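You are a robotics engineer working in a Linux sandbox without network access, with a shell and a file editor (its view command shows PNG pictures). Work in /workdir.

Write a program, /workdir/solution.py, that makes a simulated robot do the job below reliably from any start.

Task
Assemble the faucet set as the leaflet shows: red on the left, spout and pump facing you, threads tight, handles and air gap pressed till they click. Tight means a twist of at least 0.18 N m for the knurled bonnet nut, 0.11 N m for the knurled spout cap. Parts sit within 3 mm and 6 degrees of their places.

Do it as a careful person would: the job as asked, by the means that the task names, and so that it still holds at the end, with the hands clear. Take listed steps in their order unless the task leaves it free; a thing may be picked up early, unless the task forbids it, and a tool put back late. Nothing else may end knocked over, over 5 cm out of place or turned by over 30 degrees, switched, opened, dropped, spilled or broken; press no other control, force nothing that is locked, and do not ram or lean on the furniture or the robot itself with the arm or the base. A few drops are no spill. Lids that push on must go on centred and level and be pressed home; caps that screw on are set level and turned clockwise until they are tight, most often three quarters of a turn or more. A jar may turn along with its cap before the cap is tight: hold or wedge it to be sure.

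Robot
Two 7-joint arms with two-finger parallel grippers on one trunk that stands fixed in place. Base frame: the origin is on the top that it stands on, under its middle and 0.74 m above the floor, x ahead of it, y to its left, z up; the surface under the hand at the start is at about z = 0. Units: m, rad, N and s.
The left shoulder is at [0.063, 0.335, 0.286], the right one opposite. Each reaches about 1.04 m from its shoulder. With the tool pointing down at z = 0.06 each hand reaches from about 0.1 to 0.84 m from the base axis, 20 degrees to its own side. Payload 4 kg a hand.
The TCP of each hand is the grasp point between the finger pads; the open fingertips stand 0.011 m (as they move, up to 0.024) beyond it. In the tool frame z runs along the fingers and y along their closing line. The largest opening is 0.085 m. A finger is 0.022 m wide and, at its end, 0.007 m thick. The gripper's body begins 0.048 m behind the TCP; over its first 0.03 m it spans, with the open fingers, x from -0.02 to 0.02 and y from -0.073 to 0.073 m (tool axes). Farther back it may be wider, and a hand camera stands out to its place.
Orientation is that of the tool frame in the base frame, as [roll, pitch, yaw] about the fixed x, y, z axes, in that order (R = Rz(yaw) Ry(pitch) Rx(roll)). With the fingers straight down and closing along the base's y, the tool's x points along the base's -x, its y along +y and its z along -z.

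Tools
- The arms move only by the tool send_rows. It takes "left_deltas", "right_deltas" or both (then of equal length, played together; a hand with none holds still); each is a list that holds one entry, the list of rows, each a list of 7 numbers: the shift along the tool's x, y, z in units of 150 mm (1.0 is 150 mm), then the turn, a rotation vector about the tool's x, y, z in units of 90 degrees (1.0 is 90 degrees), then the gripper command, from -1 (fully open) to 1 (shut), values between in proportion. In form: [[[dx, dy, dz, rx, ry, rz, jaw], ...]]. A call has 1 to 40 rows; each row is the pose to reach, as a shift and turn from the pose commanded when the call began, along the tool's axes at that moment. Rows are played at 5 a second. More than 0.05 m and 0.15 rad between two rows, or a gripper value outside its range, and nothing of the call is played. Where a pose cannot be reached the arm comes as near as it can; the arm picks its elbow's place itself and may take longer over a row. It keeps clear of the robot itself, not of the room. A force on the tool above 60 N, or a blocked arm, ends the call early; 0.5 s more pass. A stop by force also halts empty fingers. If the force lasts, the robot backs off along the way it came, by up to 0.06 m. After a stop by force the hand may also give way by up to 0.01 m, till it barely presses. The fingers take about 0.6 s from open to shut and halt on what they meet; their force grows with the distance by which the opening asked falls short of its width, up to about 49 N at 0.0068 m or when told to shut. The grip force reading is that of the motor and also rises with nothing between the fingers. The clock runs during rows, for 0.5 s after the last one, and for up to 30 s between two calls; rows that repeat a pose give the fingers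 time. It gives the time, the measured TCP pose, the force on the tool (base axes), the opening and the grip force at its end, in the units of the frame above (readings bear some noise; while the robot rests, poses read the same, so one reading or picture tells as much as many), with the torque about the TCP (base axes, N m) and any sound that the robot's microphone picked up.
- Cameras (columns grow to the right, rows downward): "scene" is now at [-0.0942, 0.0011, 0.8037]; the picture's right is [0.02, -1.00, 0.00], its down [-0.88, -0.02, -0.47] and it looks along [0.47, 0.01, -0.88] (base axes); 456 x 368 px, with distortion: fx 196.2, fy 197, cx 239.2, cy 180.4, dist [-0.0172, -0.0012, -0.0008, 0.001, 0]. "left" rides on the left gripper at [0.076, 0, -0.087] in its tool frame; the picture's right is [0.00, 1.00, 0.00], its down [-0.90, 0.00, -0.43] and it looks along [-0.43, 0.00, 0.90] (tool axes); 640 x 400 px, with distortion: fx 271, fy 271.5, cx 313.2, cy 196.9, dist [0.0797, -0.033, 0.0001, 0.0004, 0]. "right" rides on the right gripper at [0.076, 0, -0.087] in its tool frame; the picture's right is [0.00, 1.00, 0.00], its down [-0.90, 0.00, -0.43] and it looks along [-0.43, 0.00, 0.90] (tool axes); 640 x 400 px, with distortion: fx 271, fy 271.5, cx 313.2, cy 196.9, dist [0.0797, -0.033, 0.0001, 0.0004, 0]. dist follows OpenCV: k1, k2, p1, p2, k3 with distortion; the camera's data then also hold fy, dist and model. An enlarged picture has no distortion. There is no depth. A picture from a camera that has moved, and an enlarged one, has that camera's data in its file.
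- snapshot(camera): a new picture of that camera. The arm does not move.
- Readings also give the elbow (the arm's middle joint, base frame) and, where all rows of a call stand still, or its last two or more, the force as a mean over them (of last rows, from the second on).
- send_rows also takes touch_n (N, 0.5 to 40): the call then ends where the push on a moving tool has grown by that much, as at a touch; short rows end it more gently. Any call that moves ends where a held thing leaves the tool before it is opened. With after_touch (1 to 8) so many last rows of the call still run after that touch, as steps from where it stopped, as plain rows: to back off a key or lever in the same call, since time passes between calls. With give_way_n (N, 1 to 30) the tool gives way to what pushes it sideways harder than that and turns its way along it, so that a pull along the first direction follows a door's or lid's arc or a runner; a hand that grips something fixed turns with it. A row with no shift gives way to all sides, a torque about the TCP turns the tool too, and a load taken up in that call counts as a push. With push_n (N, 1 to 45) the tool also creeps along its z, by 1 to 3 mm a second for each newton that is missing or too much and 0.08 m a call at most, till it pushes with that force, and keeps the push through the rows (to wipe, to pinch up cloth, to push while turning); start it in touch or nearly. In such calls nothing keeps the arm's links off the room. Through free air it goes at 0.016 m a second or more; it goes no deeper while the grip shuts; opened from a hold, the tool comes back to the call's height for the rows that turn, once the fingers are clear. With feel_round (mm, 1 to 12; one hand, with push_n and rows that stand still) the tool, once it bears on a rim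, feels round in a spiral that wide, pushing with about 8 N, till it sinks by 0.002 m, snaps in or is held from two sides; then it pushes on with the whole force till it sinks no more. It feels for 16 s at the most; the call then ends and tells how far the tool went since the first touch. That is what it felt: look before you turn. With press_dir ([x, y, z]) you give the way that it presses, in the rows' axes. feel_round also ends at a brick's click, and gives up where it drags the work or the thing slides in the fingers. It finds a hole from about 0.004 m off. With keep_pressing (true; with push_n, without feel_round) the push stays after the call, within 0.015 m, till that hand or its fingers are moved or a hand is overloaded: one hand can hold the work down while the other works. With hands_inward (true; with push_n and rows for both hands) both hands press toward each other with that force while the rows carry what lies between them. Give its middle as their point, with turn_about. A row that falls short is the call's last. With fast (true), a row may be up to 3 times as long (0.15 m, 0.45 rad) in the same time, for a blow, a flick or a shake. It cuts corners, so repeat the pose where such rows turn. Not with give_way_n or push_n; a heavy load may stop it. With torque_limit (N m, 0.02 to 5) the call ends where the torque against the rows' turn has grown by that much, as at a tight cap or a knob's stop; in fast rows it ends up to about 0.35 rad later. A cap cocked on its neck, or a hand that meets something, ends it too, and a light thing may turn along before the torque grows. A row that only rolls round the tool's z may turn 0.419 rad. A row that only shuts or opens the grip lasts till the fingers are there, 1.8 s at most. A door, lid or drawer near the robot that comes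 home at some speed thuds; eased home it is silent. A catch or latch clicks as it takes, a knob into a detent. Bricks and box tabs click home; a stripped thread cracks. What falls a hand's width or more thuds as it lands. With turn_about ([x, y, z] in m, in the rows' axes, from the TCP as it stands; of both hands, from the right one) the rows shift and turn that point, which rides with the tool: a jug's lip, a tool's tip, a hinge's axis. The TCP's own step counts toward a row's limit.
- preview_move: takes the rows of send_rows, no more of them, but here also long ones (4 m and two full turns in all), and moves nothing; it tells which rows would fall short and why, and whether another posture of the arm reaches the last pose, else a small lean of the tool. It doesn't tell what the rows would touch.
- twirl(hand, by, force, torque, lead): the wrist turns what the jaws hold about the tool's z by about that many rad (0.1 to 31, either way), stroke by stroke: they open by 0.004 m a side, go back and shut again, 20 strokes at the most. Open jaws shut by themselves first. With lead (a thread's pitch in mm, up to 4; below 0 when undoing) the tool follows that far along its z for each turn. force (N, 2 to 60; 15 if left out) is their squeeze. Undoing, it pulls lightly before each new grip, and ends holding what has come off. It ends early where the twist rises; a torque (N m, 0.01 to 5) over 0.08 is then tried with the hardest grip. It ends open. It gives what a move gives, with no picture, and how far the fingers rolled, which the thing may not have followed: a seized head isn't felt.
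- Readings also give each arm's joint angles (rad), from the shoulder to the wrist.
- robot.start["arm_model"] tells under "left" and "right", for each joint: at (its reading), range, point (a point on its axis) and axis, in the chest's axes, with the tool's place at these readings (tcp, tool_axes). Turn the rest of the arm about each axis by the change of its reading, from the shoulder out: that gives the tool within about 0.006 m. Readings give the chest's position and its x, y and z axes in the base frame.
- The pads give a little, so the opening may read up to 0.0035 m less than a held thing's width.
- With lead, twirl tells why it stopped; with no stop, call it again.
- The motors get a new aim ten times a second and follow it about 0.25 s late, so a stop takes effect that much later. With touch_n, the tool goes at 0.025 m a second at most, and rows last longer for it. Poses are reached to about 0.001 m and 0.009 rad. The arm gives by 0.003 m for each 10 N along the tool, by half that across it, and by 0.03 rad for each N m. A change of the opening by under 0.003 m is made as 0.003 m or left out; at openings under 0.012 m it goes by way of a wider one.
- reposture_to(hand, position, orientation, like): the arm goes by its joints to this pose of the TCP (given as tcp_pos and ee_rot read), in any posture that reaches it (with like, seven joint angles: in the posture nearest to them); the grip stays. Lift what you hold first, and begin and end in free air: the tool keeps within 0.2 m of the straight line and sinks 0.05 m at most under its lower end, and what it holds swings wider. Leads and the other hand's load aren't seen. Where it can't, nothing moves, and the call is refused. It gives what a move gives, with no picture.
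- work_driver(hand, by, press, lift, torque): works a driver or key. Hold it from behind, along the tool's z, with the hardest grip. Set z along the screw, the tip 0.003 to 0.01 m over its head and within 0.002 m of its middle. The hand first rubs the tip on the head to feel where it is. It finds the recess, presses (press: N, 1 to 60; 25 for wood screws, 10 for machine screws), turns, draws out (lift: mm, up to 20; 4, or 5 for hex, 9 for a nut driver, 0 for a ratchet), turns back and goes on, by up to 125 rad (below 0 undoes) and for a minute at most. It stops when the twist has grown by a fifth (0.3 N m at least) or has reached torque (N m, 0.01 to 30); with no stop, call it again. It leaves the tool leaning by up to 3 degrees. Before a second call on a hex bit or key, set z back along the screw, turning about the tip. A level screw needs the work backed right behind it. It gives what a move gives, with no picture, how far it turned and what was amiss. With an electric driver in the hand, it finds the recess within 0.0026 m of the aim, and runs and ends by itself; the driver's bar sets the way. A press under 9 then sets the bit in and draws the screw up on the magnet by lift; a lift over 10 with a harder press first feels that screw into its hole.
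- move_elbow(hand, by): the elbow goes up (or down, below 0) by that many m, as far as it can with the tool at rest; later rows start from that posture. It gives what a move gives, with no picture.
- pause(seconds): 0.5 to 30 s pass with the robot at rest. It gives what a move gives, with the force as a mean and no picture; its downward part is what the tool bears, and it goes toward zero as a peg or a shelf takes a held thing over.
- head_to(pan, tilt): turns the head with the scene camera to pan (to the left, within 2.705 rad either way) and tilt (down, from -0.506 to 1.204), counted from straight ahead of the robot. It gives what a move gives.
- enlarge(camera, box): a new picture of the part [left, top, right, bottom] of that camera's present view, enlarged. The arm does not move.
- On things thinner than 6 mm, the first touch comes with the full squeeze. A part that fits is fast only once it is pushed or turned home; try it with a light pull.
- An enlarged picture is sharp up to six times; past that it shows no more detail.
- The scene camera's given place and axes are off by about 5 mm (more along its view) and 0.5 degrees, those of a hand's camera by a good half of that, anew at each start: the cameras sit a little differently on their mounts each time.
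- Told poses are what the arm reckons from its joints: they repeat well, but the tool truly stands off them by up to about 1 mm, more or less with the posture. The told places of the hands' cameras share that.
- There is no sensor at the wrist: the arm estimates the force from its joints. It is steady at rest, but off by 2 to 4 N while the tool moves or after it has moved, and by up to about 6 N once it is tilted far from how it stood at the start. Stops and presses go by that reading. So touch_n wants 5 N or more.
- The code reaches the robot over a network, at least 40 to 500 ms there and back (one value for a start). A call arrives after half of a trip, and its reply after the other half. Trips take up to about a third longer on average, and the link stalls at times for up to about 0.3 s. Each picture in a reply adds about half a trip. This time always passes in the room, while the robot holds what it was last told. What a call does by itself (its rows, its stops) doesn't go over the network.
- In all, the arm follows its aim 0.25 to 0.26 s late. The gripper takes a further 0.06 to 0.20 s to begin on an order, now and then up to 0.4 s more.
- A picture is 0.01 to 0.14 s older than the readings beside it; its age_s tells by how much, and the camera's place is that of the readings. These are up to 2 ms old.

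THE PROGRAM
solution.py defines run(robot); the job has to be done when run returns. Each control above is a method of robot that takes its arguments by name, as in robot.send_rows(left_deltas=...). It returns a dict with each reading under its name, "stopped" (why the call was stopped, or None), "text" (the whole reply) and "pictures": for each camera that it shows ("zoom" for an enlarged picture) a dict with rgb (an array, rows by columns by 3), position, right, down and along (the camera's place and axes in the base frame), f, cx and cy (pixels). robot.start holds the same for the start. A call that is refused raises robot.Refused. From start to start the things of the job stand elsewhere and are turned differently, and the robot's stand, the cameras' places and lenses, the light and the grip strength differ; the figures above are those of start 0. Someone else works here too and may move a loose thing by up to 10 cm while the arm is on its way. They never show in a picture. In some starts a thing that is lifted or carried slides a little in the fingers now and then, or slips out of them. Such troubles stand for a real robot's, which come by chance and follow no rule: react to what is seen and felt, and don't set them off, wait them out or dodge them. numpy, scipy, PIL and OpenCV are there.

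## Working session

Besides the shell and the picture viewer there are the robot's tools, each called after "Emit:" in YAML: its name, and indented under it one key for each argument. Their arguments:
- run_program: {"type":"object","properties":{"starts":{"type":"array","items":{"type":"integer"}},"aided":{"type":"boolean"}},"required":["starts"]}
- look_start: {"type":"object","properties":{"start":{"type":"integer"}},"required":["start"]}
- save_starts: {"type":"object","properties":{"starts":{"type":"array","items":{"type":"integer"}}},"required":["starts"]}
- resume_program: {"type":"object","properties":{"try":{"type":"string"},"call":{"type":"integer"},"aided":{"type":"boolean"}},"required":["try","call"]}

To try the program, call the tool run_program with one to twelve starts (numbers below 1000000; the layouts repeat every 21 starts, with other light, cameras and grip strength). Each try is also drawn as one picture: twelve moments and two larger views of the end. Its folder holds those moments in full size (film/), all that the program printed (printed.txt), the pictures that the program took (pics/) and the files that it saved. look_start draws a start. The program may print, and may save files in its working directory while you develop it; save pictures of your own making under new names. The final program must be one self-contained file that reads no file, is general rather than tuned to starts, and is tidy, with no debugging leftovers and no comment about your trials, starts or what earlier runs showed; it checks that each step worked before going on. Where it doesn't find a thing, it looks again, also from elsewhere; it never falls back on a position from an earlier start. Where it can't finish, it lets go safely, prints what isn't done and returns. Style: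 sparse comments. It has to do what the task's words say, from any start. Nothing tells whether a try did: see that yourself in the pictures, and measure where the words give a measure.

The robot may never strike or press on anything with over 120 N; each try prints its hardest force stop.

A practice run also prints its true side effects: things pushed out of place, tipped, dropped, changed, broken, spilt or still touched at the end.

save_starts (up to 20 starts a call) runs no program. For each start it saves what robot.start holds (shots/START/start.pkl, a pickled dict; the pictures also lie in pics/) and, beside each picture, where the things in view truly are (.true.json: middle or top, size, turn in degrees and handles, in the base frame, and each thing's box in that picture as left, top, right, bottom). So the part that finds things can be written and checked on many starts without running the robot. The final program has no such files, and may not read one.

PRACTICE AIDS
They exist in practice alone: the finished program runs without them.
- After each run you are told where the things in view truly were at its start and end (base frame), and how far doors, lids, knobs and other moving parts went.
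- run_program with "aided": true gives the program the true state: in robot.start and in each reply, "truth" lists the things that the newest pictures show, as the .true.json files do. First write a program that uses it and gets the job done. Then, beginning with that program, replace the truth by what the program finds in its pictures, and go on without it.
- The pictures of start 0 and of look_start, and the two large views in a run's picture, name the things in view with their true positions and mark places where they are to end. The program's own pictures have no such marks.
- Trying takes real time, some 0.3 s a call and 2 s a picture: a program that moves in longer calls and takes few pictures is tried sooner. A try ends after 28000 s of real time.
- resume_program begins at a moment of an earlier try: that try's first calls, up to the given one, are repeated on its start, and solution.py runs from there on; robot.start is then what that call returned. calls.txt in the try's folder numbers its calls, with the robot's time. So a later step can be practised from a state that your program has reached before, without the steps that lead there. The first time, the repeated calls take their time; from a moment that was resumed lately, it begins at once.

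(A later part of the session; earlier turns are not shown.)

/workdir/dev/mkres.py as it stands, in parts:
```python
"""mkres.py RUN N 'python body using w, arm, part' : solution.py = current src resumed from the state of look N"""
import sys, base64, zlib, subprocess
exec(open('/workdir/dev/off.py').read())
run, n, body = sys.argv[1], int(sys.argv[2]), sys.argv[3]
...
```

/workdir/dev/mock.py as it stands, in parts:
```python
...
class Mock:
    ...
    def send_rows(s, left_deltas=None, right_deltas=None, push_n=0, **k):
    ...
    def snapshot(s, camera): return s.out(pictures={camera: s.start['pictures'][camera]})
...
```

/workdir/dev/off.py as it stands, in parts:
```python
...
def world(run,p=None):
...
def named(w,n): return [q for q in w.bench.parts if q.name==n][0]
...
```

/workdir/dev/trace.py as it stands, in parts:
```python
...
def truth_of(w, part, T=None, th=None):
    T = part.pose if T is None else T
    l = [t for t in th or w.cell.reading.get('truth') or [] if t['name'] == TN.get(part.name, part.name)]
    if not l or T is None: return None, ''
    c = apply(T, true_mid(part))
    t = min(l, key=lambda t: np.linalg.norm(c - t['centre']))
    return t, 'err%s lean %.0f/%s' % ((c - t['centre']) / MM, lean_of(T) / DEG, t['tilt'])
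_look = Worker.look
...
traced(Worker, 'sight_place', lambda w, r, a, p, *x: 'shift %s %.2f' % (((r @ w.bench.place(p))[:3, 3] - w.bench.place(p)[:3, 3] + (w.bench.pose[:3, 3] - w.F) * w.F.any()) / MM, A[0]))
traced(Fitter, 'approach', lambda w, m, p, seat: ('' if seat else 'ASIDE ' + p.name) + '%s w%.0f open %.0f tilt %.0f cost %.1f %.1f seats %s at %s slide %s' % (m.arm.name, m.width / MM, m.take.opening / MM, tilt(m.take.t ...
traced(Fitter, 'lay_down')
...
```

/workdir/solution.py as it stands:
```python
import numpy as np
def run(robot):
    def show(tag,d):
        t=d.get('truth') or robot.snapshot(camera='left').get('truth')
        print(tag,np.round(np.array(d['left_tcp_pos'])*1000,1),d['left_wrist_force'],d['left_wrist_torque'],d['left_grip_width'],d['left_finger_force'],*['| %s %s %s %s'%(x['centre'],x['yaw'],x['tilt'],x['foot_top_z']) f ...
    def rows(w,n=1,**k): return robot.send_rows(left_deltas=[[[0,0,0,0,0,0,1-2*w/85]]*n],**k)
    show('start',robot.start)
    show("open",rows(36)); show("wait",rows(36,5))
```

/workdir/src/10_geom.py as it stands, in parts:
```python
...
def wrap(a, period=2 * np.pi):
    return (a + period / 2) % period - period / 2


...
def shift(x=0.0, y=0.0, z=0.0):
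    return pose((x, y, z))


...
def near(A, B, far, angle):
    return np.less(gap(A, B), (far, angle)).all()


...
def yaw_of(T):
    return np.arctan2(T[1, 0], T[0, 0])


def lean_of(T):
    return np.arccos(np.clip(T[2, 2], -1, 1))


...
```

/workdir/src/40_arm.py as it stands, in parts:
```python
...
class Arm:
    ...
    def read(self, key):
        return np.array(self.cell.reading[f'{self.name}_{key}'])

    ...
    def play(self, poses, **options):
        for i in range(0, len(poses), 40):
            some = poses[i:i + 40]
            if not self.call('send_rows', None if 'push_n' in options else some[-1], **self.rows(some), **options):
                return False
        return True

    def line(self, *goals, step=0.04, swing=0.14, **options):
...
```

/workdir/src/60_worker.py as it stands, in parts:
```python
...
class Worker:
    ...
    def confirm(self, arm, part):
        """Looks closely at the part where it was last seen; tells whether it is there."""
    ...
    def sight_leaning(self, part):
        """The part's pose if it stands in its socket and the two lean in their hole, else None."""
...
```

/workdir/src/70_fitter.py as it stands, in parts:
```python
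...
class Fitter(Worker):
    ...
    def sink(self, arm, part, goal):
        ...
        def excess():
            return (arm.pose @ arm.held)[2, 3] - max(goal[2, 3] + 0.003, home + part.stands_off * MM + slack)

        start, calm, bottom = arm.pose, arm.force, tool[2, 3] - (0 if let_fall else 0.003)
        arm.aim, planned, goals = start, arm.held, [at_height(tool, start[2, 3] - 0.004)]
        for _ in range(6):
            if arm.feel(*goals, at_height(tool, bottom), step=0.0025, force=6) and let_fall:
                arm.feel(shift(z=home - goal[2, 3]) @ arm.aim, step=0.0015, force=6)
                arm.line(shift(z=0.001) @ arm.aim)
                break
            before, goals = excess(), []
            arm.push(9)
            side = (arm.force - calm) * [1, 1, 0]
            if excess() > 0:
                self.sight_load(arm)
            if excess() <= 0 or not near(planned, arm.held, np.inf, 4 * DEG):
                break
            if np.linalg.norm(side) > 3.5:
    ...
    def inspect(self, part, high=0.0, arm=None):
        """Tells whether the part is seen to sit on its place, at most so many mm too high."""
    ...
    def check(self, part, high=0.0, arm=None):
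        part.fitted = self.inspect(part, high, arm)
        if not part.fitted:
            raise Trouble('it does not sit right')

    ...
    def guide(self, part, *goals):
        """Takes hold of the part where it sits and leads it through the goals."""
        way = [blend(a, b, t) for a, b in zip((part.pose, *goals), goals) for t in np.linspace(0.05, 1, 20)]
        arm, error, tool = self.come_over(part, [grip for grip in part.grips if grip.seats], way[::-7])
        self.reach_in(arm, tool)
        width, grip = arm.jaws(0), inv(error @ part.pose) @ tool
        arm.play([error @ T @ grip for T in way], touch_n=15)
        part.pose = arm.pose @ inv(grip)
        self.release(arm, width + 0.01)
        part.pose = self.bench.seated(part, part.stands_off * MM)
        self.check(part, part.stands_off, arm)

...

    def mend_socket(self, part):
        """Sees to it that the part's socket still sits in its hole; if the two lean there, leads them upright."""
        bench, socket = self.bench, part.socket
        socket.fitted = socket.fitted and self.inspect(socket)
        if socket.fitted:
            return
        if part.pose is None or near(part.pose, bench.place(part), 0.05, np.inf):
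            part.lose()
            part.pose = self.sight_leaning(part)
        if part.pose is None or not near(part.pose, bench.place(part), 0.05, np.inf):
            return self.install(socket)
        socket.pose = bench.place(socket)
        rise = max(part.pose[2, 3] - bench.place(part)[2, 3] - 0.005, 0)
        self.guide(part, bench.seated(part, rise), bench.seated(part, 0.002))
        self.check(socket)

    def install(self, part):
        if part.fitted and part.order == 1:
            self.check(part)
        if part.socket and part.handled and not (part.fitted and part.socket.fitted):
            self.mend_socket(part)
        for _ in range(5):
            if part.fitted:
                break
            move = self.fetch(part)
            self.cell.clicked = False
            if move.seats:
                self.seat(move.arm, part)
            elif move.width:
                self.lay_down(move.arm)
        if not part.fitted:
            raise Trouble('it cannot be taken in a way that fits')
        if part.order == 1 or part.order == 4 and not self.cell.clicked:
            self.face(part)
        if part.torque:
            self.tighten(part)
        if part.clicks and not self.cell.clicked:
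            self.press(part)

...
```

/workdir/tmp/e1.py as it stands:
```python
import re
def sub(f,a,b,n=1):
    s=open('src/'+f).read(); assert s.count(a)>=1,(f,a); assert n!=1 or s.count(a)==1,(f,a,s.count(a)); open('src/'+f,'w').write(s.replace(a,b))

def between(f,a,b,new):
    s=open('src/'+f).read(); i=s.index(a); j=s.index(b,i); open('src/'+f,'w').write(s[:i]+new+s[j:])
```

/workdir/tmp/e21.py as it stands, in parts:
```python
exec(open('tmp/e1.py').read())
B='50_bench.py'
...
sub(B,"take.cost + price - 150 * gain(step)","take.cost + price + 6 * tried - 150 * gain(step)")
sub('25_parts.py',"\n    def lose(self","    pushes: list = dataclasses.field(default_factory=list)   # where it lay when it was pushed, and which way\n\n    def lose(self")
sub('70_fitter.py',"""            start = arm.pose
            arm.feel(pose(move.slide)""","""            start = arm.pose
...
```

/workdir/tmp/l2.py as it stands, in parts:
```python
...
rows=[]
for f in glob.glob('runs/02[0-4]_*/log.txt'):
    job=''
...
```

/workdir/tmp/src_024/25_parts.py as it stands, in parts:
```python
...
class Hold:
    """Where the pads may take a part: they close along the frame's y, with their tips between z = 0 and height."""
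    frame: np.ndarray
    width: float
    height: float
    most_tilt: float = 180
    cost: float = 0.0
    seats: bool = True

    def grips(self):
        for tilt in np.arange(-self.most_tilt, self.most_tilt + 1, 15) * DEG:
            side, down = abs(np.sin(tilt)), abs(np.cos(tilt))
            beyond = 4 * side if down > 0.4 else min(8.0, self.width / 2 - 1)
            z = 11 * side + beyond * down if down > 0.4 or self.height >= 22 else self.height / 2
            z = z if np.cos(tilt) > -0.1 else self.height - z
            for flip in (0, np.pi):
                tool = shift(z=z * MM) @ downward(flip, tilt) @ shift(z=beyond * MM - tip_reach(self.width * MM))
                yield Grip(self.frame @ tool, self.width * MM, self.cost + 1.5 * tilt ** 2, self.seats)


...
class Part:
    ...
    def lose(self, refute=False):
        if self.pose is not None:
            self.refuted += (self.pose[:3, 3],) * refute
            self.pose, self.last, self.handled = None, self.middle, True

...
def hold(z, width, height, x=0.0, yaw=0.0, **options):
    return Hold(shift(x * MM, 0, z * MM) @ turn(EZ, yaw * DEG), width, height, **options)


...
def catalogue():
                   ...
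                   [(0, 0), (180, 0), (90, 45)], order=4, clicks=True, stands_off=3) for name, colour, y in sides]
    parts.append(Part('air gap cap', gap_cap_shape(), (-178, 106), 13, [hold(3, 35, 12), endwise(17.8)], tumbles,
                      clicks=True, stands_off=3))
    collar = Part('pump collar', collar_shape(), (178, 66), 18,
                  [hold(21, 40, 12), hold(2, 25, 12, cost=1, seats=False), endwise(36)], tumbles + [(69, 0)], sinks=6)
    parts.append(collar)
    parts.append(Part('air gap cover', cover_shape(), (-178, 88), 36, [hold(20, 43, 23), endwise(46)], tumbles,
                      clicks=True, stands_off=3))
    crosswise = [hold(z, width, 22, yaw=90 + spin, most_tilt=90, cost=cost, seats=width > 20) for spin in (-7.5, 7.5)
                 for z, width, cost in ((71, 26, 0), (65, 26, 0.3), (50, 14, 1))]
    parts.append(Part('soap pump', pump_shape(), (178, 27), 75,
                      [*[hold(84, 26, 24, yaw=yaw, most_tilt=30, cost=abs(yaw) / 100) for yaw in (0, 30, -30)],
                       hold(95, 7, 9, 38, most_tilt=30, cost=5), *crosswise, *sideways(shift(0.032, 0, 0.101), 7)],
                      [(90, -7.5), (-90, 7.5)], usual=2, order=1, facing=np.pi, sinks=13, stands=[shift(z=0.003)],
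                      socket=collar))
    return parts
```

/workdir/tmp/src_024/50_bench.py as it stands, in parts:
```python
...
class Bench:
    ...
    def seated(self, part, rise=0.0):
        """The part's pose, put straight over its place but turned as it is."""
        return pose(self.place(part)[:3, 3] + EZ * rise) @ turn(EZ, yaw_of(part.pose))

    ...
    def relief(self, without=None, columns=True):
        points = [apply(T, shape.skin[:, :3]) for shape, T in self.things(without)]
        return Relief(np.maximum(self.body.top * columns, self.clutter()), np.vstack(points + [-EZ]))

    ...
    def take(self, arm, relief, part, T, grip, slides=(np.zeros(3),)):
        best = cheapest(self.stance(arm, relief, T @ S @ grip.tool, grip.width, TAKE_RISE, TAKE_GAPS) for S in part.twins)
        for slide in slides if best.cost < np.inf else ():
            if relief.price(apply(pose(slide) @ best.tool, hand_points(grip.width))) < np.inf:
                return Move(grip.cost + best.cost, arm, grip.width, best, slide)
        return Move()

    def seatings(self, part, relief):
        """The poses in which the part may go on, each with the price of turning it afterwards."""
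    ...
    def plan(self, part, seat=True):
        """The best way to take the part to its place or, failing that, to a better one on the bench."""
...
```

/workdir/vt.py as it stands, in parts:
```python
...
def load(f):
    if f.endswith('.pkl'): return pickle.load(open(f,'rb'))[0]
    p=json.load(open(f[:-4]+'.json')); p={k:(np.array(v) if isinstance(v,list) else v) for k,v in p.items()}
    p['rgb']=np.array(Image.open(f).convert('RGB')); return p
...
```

Emit:
resume_program:
  try: "033_start124"
  call: 719
  aided: true

```text
start 124: the program ran to its end; ended at 1736 s after 2 calls; force stops 0; side effects: none; picture: runs/034_start124/film.png
truly, at the start (base frame, m): hot cartridge middle [0.244, 0.072, 0.032], turned -154.0 degrees; cold cartridge middle [0.464, -0.107, 0.032], turned -31.0 degrees; deck plate middle [0.147, -0.092, 0.01], turned 61.0 degrees; swivel spout middle [0.436, -0.485, 0.056], turned -90.0 degrees; soap pump collar middle [0.471, -0.039, 0.018], turned 139.0 degrees; soap pump middle [0.509, 0.355, 0.009], turned 173.0 degrees; knurled bonnet nut middle [0.562, 0.336, 0.009], turned 122.0 degrees; hot faucet handle middle [0.49, 0.148, 0.034], turned -120.0 degrees; cold faucet handle middle [0.426, -0.415, 0.034], turned -77.0 degrees; knurled spout cap middle [0.38, -0.668, 0.012], turned 49.0 degrees; air gap cap middle [0.284, 0.298, 0.009], turned -145.0 degrees; air gap cover middle [0.186, -0.332, 0.023], turned -17.0 degrees; leaflet middle [0.672, -0.131, 0.133], turned -82.0 degrees
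truly, at the end (base frame, m): deck plate middle [0.365, -0.101, 0.094], turned -89.0 degrees; swivel spout middle [0.283, -0.1, 0.151], turned -90.0 degrees; soap pump collar middle [0.366, 0.077, 0.084], turned -127.0 degrees; soap pump middle [0.363, 0.108, 0.082], turned -176.0 degrees; hot faucet handle middle [0.365, 0.0, 0.139], turned 0.0 degrees; cold faucet handle middle [0.365, -0.201, 0.139], turned -90.0 degrees; knurled spout cap middle [0.365, -0.1, 0.181], turned -139.0 degrees; air gap cover middle [0.365, -0.278, 0.111], turned 29.0 degrees; leaflet middle [0.672, -0.131, 0.133], turned -82.0 degrees; pocket screw box middle [0.5, 0.46, 0.038], turned 5.0 degrees
start [370.7  83.1 139.3] [-0.8, 1.5, -1.0] [-0.11, 0.23, 0.1] 0.0255 40.2 | [0.366, 0.078, 0.084] -105.0 0 [0.066, 0.102] | [0.392, 0.093, 0.086] 119.0 1 [0.031, 0.141]
open [370.5  82.7 139.4] [-0.9, 1.8, -1.0] [-0.25, 0.09, 0.17] 0.0364 0.0 | [0.367, 0.081, 0.092] -109.0 16 [0.069, 0.116] | [0.395, 0.09, 0.084] 111.0 18 [0.02, 0.148]
wait [370.6  82.7 139.5] [-1.3, 1.8, -1.1] [-0.21, -0.1, 0.08] 0.0364 0.1 | [0.366, 0.077, 0.084] -127.0 0 [0.066, 0.102] | [0.363, 0.108, 0.082] -176.0 0 [0.027, 0.136]
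```

```bash
cd /workdir && cat > tmp/mini.py <<'EOF'
import numpy as np
from scipy.spatial.transform import Rotation
def run(robot):
    L=[robot.start]
    def show(tag,d):
        t=d.get('truth') or robot.snapshot(camera='left').get('truth')
        print(tag,np.round(np.array(d['left_tcp_pos'])*1000,1),d['left_wrist_force'],round(d['left_grip_width']*1000,1),*['| %s %s %s'%(x['yaw'],x['tilt'],x['foot_top_z']) for x in t if x['name'] in('soap pump','soap pump collar')])
    R=Rotation.from_euler('xyz',robot.start['left_ee_rot']).as_matrix()
    def rows(w,n=1,dz=0,dx=0,dy=0,**k):
        v=R.T@np.array([dx,dy,dz])/150
        return robot.send_rows(left_deltas=[[[*map(float,v*(i+1)/n),0,0,0,1-2*w/85] for i in range(n)]],**k)
    show('start',robot.start)
BODY
EOF
cat > tmp/mk.py <<'EOF'
import sys
open('solution.py','w').write(open('tmp/mini.py').read().replace('BODY','\n'.join('    '+l for l in sys.argv[1].split('\n'))))
EOF
python3 tmp/mk.py 'show("down",rows(0,4,-5))
show("open",rows(36))
for h in (0,0,1,1,2,2,3,3,4,4):
    show("grip",rows(0))
    if h: rows(0,2,h)
    show("open %d"%h,rows(36))
    if h: rows(36,2,-h)'
```

```text
(no output)
```

Emit:
resume_program:
  try: "033_start124"
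  call: 719
  aided: true

```text
start 124: the program ran to its end; ended at 1784 s after 38 calls; force stops 0; side effects: fc pump is still touched; picture: runs/035_start124/film.png
truly, at the start (base frame, m): hot cartridge middle [0.244, 0.072, 0.032], turned -154.0 degrees; cold cartridge middle [0.464, -0.107, 0.032], turned -31.0 degrees; deck plate middle [0.147, -0.092, 0.01], turned 61.0 degrees; swivel spout middle [0.436, -0.485, 0.056], turned -90.0 degrees; soap pump collar middle [0.471, -0.039, 0.018], turned 139.0 degrees; soap pump middle [0.509, 0.355, 0.009], turned 173.0 degrees; knurled bonnet nut middle [0.562, 0.336, 0.009], turned 122.0 degrees; hot faucet handle middle [0.49, 0.148, 0.034], turned -120.0 degrees; cold faucet handle middle [0.426, -0.415, 0.034], turned -77.0 degrees; knurled spout cap middle [0.38, -0.668, 0.012], turned 49.0 degrees; air gap cap middle [0.284, 0.298, 0.009], turned -145.0 degrees; air gap cover middle [0.186, -0.332, 0.023], turned -17.0 degrees; leaflet middle [0.672, -0.131, 0.133], turned -82.0 degrees
truly, at the end (base frame, m): deck plate middle [0.365, -0.101, 0.094], turned -89.0 degrees; swivel spout middle [0.283, -0.1, 0.151], turned -90.0 degrees; soap pump collar middle [0.365, 0.078, 0.084], turned -59.0 degrees; soap pump middle [0.363, 0.109, 0.082], turned -175.0 degrees; hot faucet handle middle [0.365, 0.0, 0.139], turned 0.0 degrees; cold faucet handle middle [0.365, -0.201, 0.139], turned -90.0 degrees; knurled spout cap middle [0.365, -0.1, 0.181], turned -139.0 degrees; air gap cover middle [0.365, -0.278, 0.111], turned 29.0 degrees; leaflet middle [0.672, -0.131, 0.133], turned -82.0 degrees; pocket screw box middle [0.5, 0.46, 0.038], turned 5.0 degrees
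start [370.7  83.1 139.3] [-0.8, 1.5, -1.0] 25.5 | -105.0 0 [0.066, 0.102] | 119.0 1 [0.031, 0.141]
down [370.6  82.9 134.4] [-1.3, 1.3, -0.9] 25.5 | -105.0 0 [0.066, 0.102] | 119.0 1 [0.026, 0.137]
open [370.6  82.8 134.3] [-1.7, 1.8, -0.7] 36.4 | -105.0 0 [0.066, 0.102] | 119.0 0 [0.027, 0.136]
grip [370.5  82.8 134.3] [-1.7, 1.6, -0.7] 25.5 | -105.0 0 [0.066, 0.102] | 120.0 0 [0.027, 0.136]
open 0 [370.5  82.8 134.3] [-1.6, 1.6, -0.9] 36.4 | -105.0 0 [0.066, 0.102] | 120.0 0 [0.027, 0.136]
grip [370.5  82.8 134.3] [-1.5, 1.7, -0.8] 25.5 | -105.0 0 [0.066, 0.102] | 120.0 0 [0.027, 0.136]
open 0 [370.5  82.8 134.3] [-1.3, 1.7, -0.9] 36.4 | -105.0 0 [0.066, 0.102] | 120.0 0 [0.027, 0.136]
grip [370.5  82.9 134.4] [-1.6, 1.9, -0.5] 25.5 | -105.0 0 [0.066, 0.102] | 120.0 0 [0.027, 0.136]
open 1 [370.5  83.  135.1] [-1.2, 1.5, -0.6] 36.4 | -105.0 0 [0.066, 0.102] | 120.0 0 [0.027, 0.136]
grip [370.6  83.  134.2] [-1.0, 1.6, -1.0] 26.0 | -105.0 0 [0.066, 0.102] | 120.0 0 [0.027, 0.136]
open 1 [370.6  82.8 136.2] [-1.7, 2.0, -1.7] 36.4 | -105.0 0 [0.066, 0.102] | 119.0 0 [0.027, 0.136]
grip [370.6  83.  135.1] [-1.6, 2.0, -0.9] 26.0 | -105.0 0 [0.066, 0.102] | 120.0 0 [0.027, 0.136]
open 2 [370.6  83.1 137. ] [-1.4, 1.6, -1.2] 36.4 | -105.0 0 [0.066, 0.102] | 119.0 0 [0.027, 0.136]
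grip [370.9  82.9 134.7] [-2.0, 2.0, -0.8] 26.0 | -105.0 0 [0.066, 0.102] | 120.0 0 [0.027, 0.136]
open 2 [370.6  83.1 136.2] [-1.7, 2.0, -1.5] 36.4 | -105.0 0 [0.066, 0.102] | 120.0 0 [0.027, 0.136]
grip [370.8  83.  134.6] [-1.4, 2.0, -1.5] 26.0 | -105.0 0 [0.066, 0.102] | 120.0 0 [0.027, 0.136]
open 3 [370.9  83.  138. ] [-2.7, 2.7, -2.8] 36.4 | -117.0 4 [0.066, 0.105] | 140.0 6 [0.023, 0.14]
grip [370.3  82.8 134.8] [-2.4, 2.8, -1.9] 26.0 | -88.0 0 [0.066, 0.102] | 120.0 0 [0.027, 0.136]
open 3 [370.5  83.2 137.5] [-1.6, 1.6, -2.1] 36.4 | -55.0 0 [0.066, 0.102] | -176.0 0 [0.027, 0.136]
grip [370.6  82.8 134.9] [-0.9, 1.3, -1.7] 25.5 | -56.0 0 [0.066, 0.102] | 176.0 0 [0.027, 0.136]
open 4 [370.3  82.5 138.4] [-0.2, 1.2, -2.2] 36.4 | -56.0 0 [0.066, 0.102] | 178.0 0 [0.027, 0.136]
grip [370.5  82.6 134.6] [-0.9, 0.6, -2.4] 25.5 | -57.0 0 [0.066, 0.102] | 176.0 0 [0.027, 0.136]
open 4 [370.3  82.8 138.3] [-0.7, 1.2, -2.6] 36.4 | -59.0 0 [0.066, 0.102] | -175.0 0 [0.027, 0.136]
```

```bash
cd /workdir && python3 tmp/mk.py 'show("ease",rows(27.5,3)); show("open",rows(36)); rows(36,2,-4.7)
for h in (3,3,4,4,4,5,5,6,8,10,12,3,4,5,6,4,4,3,5,4):
    rows(0)
    rows(0,2,h)
    show("ease %d"%h,rows(27.5,3))
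    d=rows(36)
    d=rows(36,2,134.6-1000*d["left_tcp_pos"][2])
show("end",d)'
```

```text
(no output)
```

Emit:
resume_program:
  try: "033_start124"
  call: 719
  aided: true

```text
start 124: the program ran to its end; ended at 1882 s after 103 calls; force stops 0; side effects: none; picture: runs/036_start124/film.png
truly, at the start (base frame, m): hot cartridge middle [0.244, 0.072, 0.032], turned -154.0 degrees; cold cartridge middle [0.464, -0.107, 0.032], turned -31.0 degrees; deck plate middle [0.147, -0.092, 0.01], turned 61.0 degrees; swivel spout middle [0.436, -0.485, 0.056], turned -90.0 degrees; soap pump collar middle [0.471, -0.039, 0.018], turned 139.0 degrees; soap pump middle [0.509, 0.355, 0.009], turned 173.0 degrees; knurled bonnet nut middle [0.562, 0.336, 0.009], turned 122.0 degrees; hot faucet handle middle [0.49, 0.148, 0.034], turned -120.0 degrees; cold faucet handle middle [0.426, -0.415, 0.034], turned -77.0 degrees; knurled spout cap middle [0.38, -0.668, 0.012], turned 49.0 degrees; air gap cap middle [0.284, 0.298, 0.009], turned -145.0 degrees; air gap cover middle [0.186, -0.332, 0.023], turned -17.0 degrees; leaflet middle [0.672, -0.131, 0.133], turned -82.0 degrees
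truly, at the end (base frame, m): deck plate middle [0.365, -0.101, 0.094], turned -89.0 degrees; swivel spout middle [0.283, -0.1, 0.151], turned -90.0 degrees; soap pump collar middle [0.291, 0.071, 0.101], turned -76.0 degrees; soap pump middle [0.259, 0.045, 0.055], turned 158.0 degrees; hot faucet handle middle [0.365, 0.0, 0.139], turned 0.0 degrees; cold faucet handle middle [0.365, -0.201, 0.139], turned -90.0 degrees; knurled spout cap middle [0.365, -0.1, 0.181], turned -139.0 degrees; air gap cover middle [0.365, -0.278, 0.111], turned 29.0 degrees; leaflet middle [0.672, -0.131, 0.133], turned -82.0 degrees; pocket screw box middle [0.5, 0.46, 0.038], turned 5.0 degrees
start [370.7  83.1 139.3] [-0.8, 1.5, -1.0] 25.5 | -105.0 0 [0.066, 0.102] | 119.0 1 [0.031, 0.141]
ease [370.8  83.  139.4] [-0.9, 1.6, -0.7] 27.6 | -106.0 0 [0.066, 0.102] | 118.0 0 [0.027, 0.136]
open [370.7  83.  139.3] [-0.7, 1.6, -0.6] 36.4 | -106.0 0 [0.066, 0.102] | 118.0 0 [0.027, 0.136]
ease 3 [370.8  82.7 137.8] [-1.8, 0.9, -1.6] 27.6 | -106.0 0 [0.066, 0.102] | 117.0 0 [0.027, 0.136]
ease 3 [370.4  82.9 137.9] [-1.7, 1.2, -2.2] 27.6 | -106.0 0 [0.066, 0.102] | 118.0 0 [0.027, 0.136]
ease 4 [370.4  82.8 138.5] [-1.4, 0.6, -2.0] 27.6 | -105.0 0 [0.066, 0.102] | 118.0 0 [0.027, 0.136]
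ease 4 [370.9  83.1 139.6] [-2.2, 4.3, 0.8] 27.6 | -99.0 20 [0.07, 0.121] | 156.0 20 [0.036, 0.17]
ease 4 [370.3  82.6 139.4] [-1.6, 1.9, -2.6] 27.6 | -80.0 12 [0.068, 0.115] | 170.0 12 [0.022, 0.146]
ease 5 [370.6  82.5 138.9] [-1.5, 0.2, -1.6] 27.6 | -71.0 0 [0.066, 0.102] | 116.0 0 [0.027, 0.136]
ease 5 [370.5  82.7 139.7] [-0.5, 1.3, -2.3] 27.6 | -71.0 0 [0.066, 0.102] | 125.0 0 [0.027, 0.136]
ease 6 [370.2  83.  141.3] [-1.2, 1.2, -2.9] 27.6 | -71.0 0 [0.066, 0.102] | 125.0 0 [0.027, 0.136]
ease 8 [370.8  82.9 142. ] [0.4, 0.3, -2.0] 27.6 | -100.0 0 [0.066, 0.102] | 128.0 0 [0.027, 0.136]
ease 10 [370.1  82.7 144.2] [-1.4, 1.5, -2.0] 27.6 | -69.0 104 [0.078, 0.135] | -114.0 113 [0.01, 0.133]
ease 12 [370.4  82.8 147. ] [-0.9, 1.5, -3.6] 28.1 | -76.0 174 [0.08, 0.121] | 158.0 148 [-0.002, 0.113]
ease 3 [370.8  82.3 138.1] [-1.2, 1.1, -2.3] 28.1 | -76.0 174 [0.08, 0.121] | 158.0 148 [-0.002, 0.113]
ease 4 [370.6  82.4 138.2] [-0.4, -0.2, -3.6] 28.1 | -76.0 174 [0.08, 0.121] | 158.0 148 [-0.002, 0.113]
ease 5 [370.7  82.5 139.6] [0.5, -0.2, -4.0] 28.1 | -76.0 174 [0.08, 0.121] | 158.0 148 [-0.002, 0.113]
ease 6 [370.4  82.6 140.9] [-1.2, 1.4, -2.8] 28.1 | -76.0 174 [0.08, 0.121] | 158.0 148 [-0.002, 0.113]
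ease 4 [370.7  82.8 138. ] [0.0, 1.3, -2.6] 28.1 | -76.0 174 [0.08, 0.121] | 158.0 148 [-0.002, 0.113]
ease 4 [370.5  82.8 138.9] [-0.4, 1.3, -2.6] 28.1 | -76.0 174 [0.08, 0.121] | 158.0 148 [-0.002, 0.113]
ease 3 [370.8  83.1 137.9] [-0.9, 1.3, -2.4] 28.1 | -76.0 174 [0.08, 0.121] | 158.0 148 [-0.002, 0.113]
ease 5 [371.1  82.9 139.4] [-1.4, 0.9, -2.0] 28.1 | -76.0 174 [0.08, 0.121] | 158.0 148 [-0.002, 0.113]
ease 4 [370.7  82.7 138.4] [-1.6, 0.9, -1.4] 28.1 | -76.0 174 [0.08, 0.121] | 158.0 148 [-0.002, 0.113]
end [370.8  83.1 134.7] [-2.3, 1.1, -2.0] 35.9 | -76.0 174 [0.08, 0.121] | 158.0 148 [-0.002, 0.113]
```

```bash
cd /workdir && cat > tmp/pp.py <<'EOF'
exec(open('dev/off.py').read())
seen=set()
for run in sorted(glob.glob('runs/02[0-4]_*')):
    k=int(run.split('start')[1])%21
    if k in seen: continue
    for f in sorted(glob.glob(run+'/v*confirm.pk')):
        p=pickle.load(open(f,'rb'))
        if p['job']=='soap pump': break
    else: continue
    seen.add(k); w=world(run[5:],p); part=named(w,'soap pump'); b=w.bench
    m=b.plan(part); s=''
    if m.seats:
        g=inv(part.pose)@m.take.tool; r=b.relief(part); put=b.put(m.arm,r,g,m.width,b.seatings(part,r),part.entry*MM+PUT_RISE)
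        s='%s take %.1f put %.1f grip z %.1f tilt %.0f raised %.0f yaw %.0f'%(m.arm.name,m.take.cost,put.cost,g[2,3]/MM,180-lean_of(g)/DEG,(put.tool@inv(g))[2,3]/MM-27,wrap(yaw_of(put.tool@inv(g))-np.pi)/DEG)
    print(k,'lean %.0f'%(lean_of(part.pose)/DEG),'cost %.1f'%m.cost,m.seats,s)
EOF
OMP_NUM_THREADS=1 python3 tmp/pp.py > tmp/pp0.txt; cat > tmp/ed.py <<'EOF'
exec(open('tmp/e1.py').read())
sub('25_parts.py',"""    crosswise = [hold(z, width, 22, yaw=90 + spin, most_tilt=90, cost=cost, seats=width > 20) for spin in (-7.5, 7.5)
                 for z, width, cost in ((71, 26, 0), (65, 26, 0.3), (50, 14, 1))]""","""    crosswise = [hold(z, width, 22, yaw=90 + spin, most_tilt=90, cost=cost, seats=not cost) for spin in (-7.5, 7.5)
                 for z, width, cost in ((73, 26, 0), (67, 26, 0.3), (50, 14, 1))]""")
sub('25_parts.py',"facing=np.pi, sinks=13,","facing=np.pi, sinks=4,")
EOF
python3 tmp/ed.py; OMP_NUM_THREADS=1 python3 tmp/pp.py > tmp/pp1.txt; paste -d'|' tmp/pp0.txt <(cut -d' ' -f4- tmp/pp1.txt) | grep -v 'lean [0-9] '; grep -c 'lean [0-9] .*True' tmp/pp1.txt; wc -l tmp/pp1.txt
```

```text
7 lean 90 cost 7.6 False |cost 27.9 False 
0 lean 90 cost 20.5 False |cost 26.8 False 
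2 lean 90 cost 31.5 False |cost 31.5 False 
5 lean 90 cost 11.1 False |cost 28.4 False 
8 lean 90 cost 4.7 True left take 2.1 put 1.4 grip z 89.9 tilt 45 raised 13 yaw -0|cost 15.2 True left take 4.7 put 6.9 grip z 84.0 tilt 90 raised 4 yaw 60
9 lean 90 cost 11.4 True left take 0.8 put 6.6 grip z 76.0 tilt 90 raised 13 yaw 30|cost 15.3 False 
10 lean 90 cost 3.5 False |cost 3.5 False 
11 lean 90 cost 3.7 True left take 0.4 put 1.7 grip z 92.6 tilt 60 raised 13 yaw 0|cost 27.2 False 
13 lean 90 cost 3.9 True left take 0.4 put 1.8 grip z 92.6 tilt 60 raised 13 yaw 0|cost 27.2 False 
14 lean 90 cost 6.3 True left take 2.8 put 1.9 grip z 92.6 tilt 60 raised 13 yaw -0|cost 11.1 False 
18 lean 90 cost 9.3 True left take 0.3 put 5.4 grip z 82.0 tilt 90 raised 13 yaw 30|cost 10.1 True left take 0.3 put 6.2 grip z 84.0 tilt 90 raised 4 yaw 30
19 lean 90 cost 5.8 True left take 0.8 put 2.1 grip z 81.9 tilt 75 raised 13 yaw -0|cost 12.5 True left take 0.3 put 8.5 grip z 84.0 tilt 90 raised 4 yaw -0
20 lean 90 cost 4.4 True left take 1.1 put 1.7 grip z 92.6 tilt 60 raised 13 yaw -0|cost 12.8 True left take 2.5 put 6.6 grip z 84.0 tilt 90 raised 4 yaw 30
6 lean 90 cost 7.1 True left take 3.8 put 1.7 grip z 92.6 tilt 60 raised 13 yaw 0|cost 12.7 False 
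16 lean 90 cost 4.5 True left take 0.9 put 1.7 grip z 86.6 tilt 60 raised 13 yaw 0|cost 13.5 False 
17 lean 90 cost 6.6 True left take 2.7 put 2.2 grip z 92.6 tilt 60 raised 13 yaw -0|cost 16.0 False 
4
20 tmp/pp1.txt
```

```bash
cd /workdir && for f in runs/02[0-4]_*/log.txt; do awk -v r=${f:5:12} '/===== soap pump/{on=1} /===== (pump collar|air)/{on=0} on&&/feel went/{l=$0} on&&/sink True/{s=$0; sub(/.*sink True/,"",s); gsub(/ +/," ",l); sub(/.*foot/,"foot",l); sub(/ F .*/,"",l); gsub(/ +/," ",s); sub(/off.*TRUE [^]]*\]/,"",s); printf "%s %s %s", r, l, s; p=1} p&&/inspect/{s=$0; sub(/.*\] yaw/,"-> yaw",s); print " ", s; p=0}' $f; done | sort -k5,5n | cut -c1-150
```

```text
023_start106 foot 26.4  tilt 15  yaw -90.0 tilt 0 z [0.027, 0.136]  -> yaw -90.0 tilt 0 z [0.027, 0.136]
024_start129 foot 26.7  tilt 15  yaw -90.0 tilt 0 z [0.027, 0.136]  -> yaw -90.0 tilt 0 z [0.027, 0.136]
024_start130 foot 26.3  tilt 15  yaw -90.0 tilt 0 z [0.027, 0.136]  -> yaw -90.0 tilt 0 z [0.027, 0.136]
024_start138 foot 26.3  tilt 15  yaw -89.0 tilt 0 z [0.027, 0.136]  -> yaw -89.0 tilt 0 z [0.027, 0.136]
023_start110 foot 35.2  tilt 45  yaw 151.0 tilt 0 z [0.036, 0.146]  -> yaw 141.0 tilt 0 z [0.027, 0.136]
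024_start128 foot 34.8  tilt 45  yaw -91.0 tilt 0 z [0.036, 0.145]  -> yaw -81.0 tilt 0 z [0.027, 0.136]
024_start125 foot 29.0  tilt 58  yaw -90.0 tilt 1 z [0.03, 0.14]  -> yaw -82.0 tilt 0 z [0.027, 0.136]
024_start132 foot 31.1  tilt 58  yaw -89.0 tilt 1 z [0.032, 0.142]  -> yaw -78.0 tilt 0 z [0.027, 0.136]
023_start107 foot 29.9  tilt 59  yaw -91.0 tilt 1 z [0.032, 0.142]  -> yaw -83.0 tilt 0 z [0.027, 0.136]
023_start113 foot 30.1  tilt 59  yaw -90.0 tilt 1 z [0.031, 0.141]  -> yaw -84.0 tilt 0 z [0.027, 0.136]
023_start115 foot 30.2  tilt 59  yaw -90.0 tilt 1 z [0.032, 0.141]  -> yaw -86.0 tilt 0 z [0.027, 0.136]
023_start116 foot 31.6  tilt 59  yaw -90.0 tilt 1 z [0.032, 0.142]  -> yaw -84.0 tilt 0 z [0.027, 0.136]
023_start112 foot 30.6  tilt 60  yaw -90.0 tilt 1 z [0.032, 0.142]  -> yaw -85.0 tilt 0 z [0.027, 0.136]
023_start119 foot 30.5  tilt 60  yaw -90.0 tilt 0 z [0.031, 0.14]  -> yaw -82.0 tilt 0 z [0.027, 0.136]
024_start142 foot 36.7  tilt 60  yaw -90.0 tilt 0 z [0.038, 0.147]  -> yaw -84.0 tilt 0 z [0.027, 0.136]
024_start143 foot 30.0  tilt 60  yaw -90.0 tilt 1 z [0.031, 0.141]  -> yaw -86.0 tilt 0 z [0.027, 0.136]
020_start49/ foot 31.8  tilt 75  yaw -120.0 tilt 0 z [0.033, 0.142]020_start70/ foot 29.4  tilt 76  yaw -120.0 tilt 0 z [0.031, 0.141]020_start91/ foo
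024_start136 foot 31.3  tilt 75  yaw -90.0 tilt 0 z [0.032, 0.141]  -> yaw -82.0 tilt 0 z [0.027, 0.136]
023_start107 foot 52.7  tilt 76  yaw -91.0 tilt 1 z [0.03, 0.139]  -> yaw 9.0 tilt 90 z [-0.01, 0.028]
023_start118 foot 31.3  tilt 76  yaw -90.0 tilt 1 z [0.032, 0.141]  -> yaw -89.0 tilt 0 z [0.027, 0.136]
024_start133 foot 29.6  tilt 76  yaw -120.0 tilt 1 z [0.029, 0.139]  -> yaw -79.0 tilt 25 z [0.038, 0.174]
023_start123 foot 31.5  tilt 89  yaw -60.0 tilt 1 z [0.031, 0.141]  -> yaw -58.0 tilt 0 z [0.027, 0.136]
023_start114 foot 36.3  tilt 90  yaw -64.0 tilt 1 z [0.036, 0.146]  -> yaw -65.0 tilt 0 z [0.027, 0.136]
024_start124 foot 30.6  tilt 90  yaw -154.0 tilt 1 z [0.032, 0.141]  -> yaw 123.0 tilt 31 z [0.044, 0.184]
```

```bash
cd /workdir && cat > tmp/ed.py <<'EOF'
exec(open('tmp/e1.py').read())
P='25_parts.py'; F='70_fitter.py'
sub(P,"""    seats: bool = True

    def grips(self):""","""    seats: bool = True
    depth: float = 0.0          # if set, how far the corners of slanting pads reach past the frame's z

    def grips(self):""")
sub(P,"""            z = 11 * side + beyond""","""            beyond = (self.depth - 11 * down) / side if self.depth and side > 0.6 else beyond
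            z = 11 * side + beyond""")
between(P,"    crosswise = [","    parts.append(Part('soap pump'","""    # The pump jumps out of its collar if it falls a few mm into it, so only the highest of these holds seats it.
    crosswise = [hold(z, width, 22, yaw=90 + spin, most_tilt=90, cost=cost, seats=not cost, depth=5 * (not cost))
                 for z, width, cost in ((73, 26, 0), (68, 26, 0.3), (50, 14, 1)) for spin in (-7.5, 7.5)]
""")
sub(P,"facing=np.pi, sinks=4,","facing=np.pi, sinks=7,")
sub(F,"""                arm.line(shift(z=0.001) @ arm.aim)
""","")
between(F,"    def mend_socket","    def install",'''    def mend_socket(self, part):
        """Sees to it that the part's socket still sits in its hole; if the two lean there, leads them upright."""
        bench, socket, place = self.bench, part.socket, self.bench.place(part)
        if part.pose is not None and near(part.pose, place, 0.05, np.inf):
            part.lose()
        if part.pose is None and (seen := self.sight_leaning(part)) is not None:
            part.pose, socket.pose, socket.fitted = seen, bench.place(socket), True
            if lean_of(seen) > 4 * DEG or seen[2, 3] > place[2, 3] + 0.004:
                self.guide(part, bench.seated(part, seen[2, 3] - place[2, 3] - 0.003), bench.seated(part, -0.006))
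            part.pose = bench.seated(part)
            return self.check(part)
        socket.fitted = socket.fitted and self.inspect(socket)
        if not socket.fitted:
            self.install(socket)

''')
sub(F,"        if part.socket and part.handled and not (part.fitted and part.socket.fitted):","        if part.socket and part.handled and not part.fitted:")
sub(F,"arm.play([error @ T @ grip for T in way], touch_n=15)","arm.play([error @ T @ grip for T in way], touch_n=12)")
EOF
python3 tmp/ed.py; OMP_NUM_THREADS=1 python3 tmp/pp.py > tmp/pp1.txt; paste -d'|' <(cut -d' ' -f1,4-6 tmp/pp0.txt) <(cut -d' ' -f2- tmp/pp1.txt) | grep -v 'lean [0-9] '
```

```text
7 cost 7.6 False|lean 90 cost 8.7 True left take 0.8 put 4.2 grip z 84.0 tilt 90 raised 7 yaw -0
0 cost 20.5 False|lean 90 cost 14.1 False 
2 cost 31.5 False|lean 90 cost 31.5 False 
5 cost 11.1 False|lean 90 cost 11.7 False 
8 cost 4.7 True|lean 90 cost 4.2 True left take 1.9 put 1.4 grip z 97.9 tilt 45 raised 7 yaw -0
9 cost 11.4 True|lean 90 cost 10.9 True left take 0.8 put 6.3 grip z 84.0 tilt 90 raised 7 yaw -0
10 cost 3.5 False|lean 90 cost 3.5 False 
11 cost 3.7 True|lean 90 cost 3.5 True left take 1.2 put 1.4 grip z 97.9 tilt 45 raised 7 yaw 0
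13 cost 3.9 True|lean 90 cost 3.9 True left take 0.4 put 1.8 grip z 94.6 tilt 60 raised 7 yaw 0
14 cost 6.3 True|lean 90 cost 4.6 True left take 1.1 put 1.9 grip z 94.6 tilt 60 raised 7 yaw -0
18 cost 9.3 True|lean 90 cost 7.7 True left take 0.4 put 3.6 grip z 84.0 tilt 90 raised 7 yaw -0
19 cost 5.8 True|lean 90 cost 8.2 True left take 0.0 put 4.4 grip z 84.0 tilt 90 raised 7 yaw -0
20 cost 4.4 True|lean 90 cost 4.4 True left take 1.1 put 1.7 grip z 94.6 tilt 60 raised 7 yaw -0
6 cost 7.1 True|lean 90 cost 6.1 True left take 3.8 put 1.4 grip z 97.9 tilt 45 raised 7 yaw 0
16 cost 4.5 True|lean 90 cost 4.8 True left take 1.5 put 1.7 grip z 94.6 tilt 60 raised 7 yaw 0
17 cost 6.6 True|lean 90 cost 6.6 True left take 2.7 put 2.2 grip z 94.6 tilt 60 raised 7 yaw -0
```

```bash
cd /workdir && cat > tmp/ed.py <<'EOF'
exec(open('tmp/e1.py').read())
P='25_parts.py'; F='70_fitter.py'
sub(P,"    # The pump jumps out of its collar if it falls a few mm into it, so only the highest of these holds seats it.\n","    # Only the highest of these holds sets the pump down without a drop.\n")
sub(F,"""            if lean_of(seen) > 4 * DEG or seen[2, 3] > place[2, 3] + 0.004:
                self.guide(part, bench.seated(part, seen[2, 3] - place[2, 3] - 0.003), bench.seated(part, -0.006))
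            part.pose = bench.seated(part)
            return self.check(part)
""","""            rise = seen[2, 3] - place[2, 3] - 0.003
            if lean_of(seen) < 4 * DEG and rise < 0:
                return self.check(part)
            return self.guide(part, bench.seated(part, rise), bench.seated(part, -0.006))
""")
EOF
python3 tmp/ed.py; OMP_NUM_THREADS=1 timeout 560 python3 dev/mock.py 1 'pump collar' 'soap pump' >/dev/null 2>&1; grep -c Traceback tmp/mock/log.txt; tail -5 tmp/mock/log.txt | cut -c1-200; ./build.sh dev/truth.py dev/trace.py dev/t6.py; rm -rf tmp/src_037; cp -r src tmp/src_037
```

```text
0
1250 t1125 confirm False like 1.00 0.45 0.07 w4.9 #1 / 0.23 0.70 0.61 w-0.5 #0 / 0.87 0.45 0.09 w3.2 #0 
1254 t1128 confirm True like 0.99 0.87 0.45 w9.4 #1 / 0.03 0.00 0.39 w-1.3 #0 / 0.66 0.83 0.48 w4.2 #0 
1258 t1132 confirm True like 0.97 0.46 0.31 w7.7 #1 / 0.16 0.07 0.23 w-0.5 #0 / 0.70 0.46 0.39 w5.0 #0 
1262 t1135 confirm True like 0.98 0.46 0.46 w9.2 #0 / 0.01 0.00 0.17 w-1.5 #0 / 0.49 0.45 0.59 w3.2 #0 
1267 t1139 confirm True like 0.93 0.66 0.51 w7.7 #0 / 0.01 0.00 0.13 w-1.2 #0 / 0.58 0.65 0.55 w3.3 #0 
```

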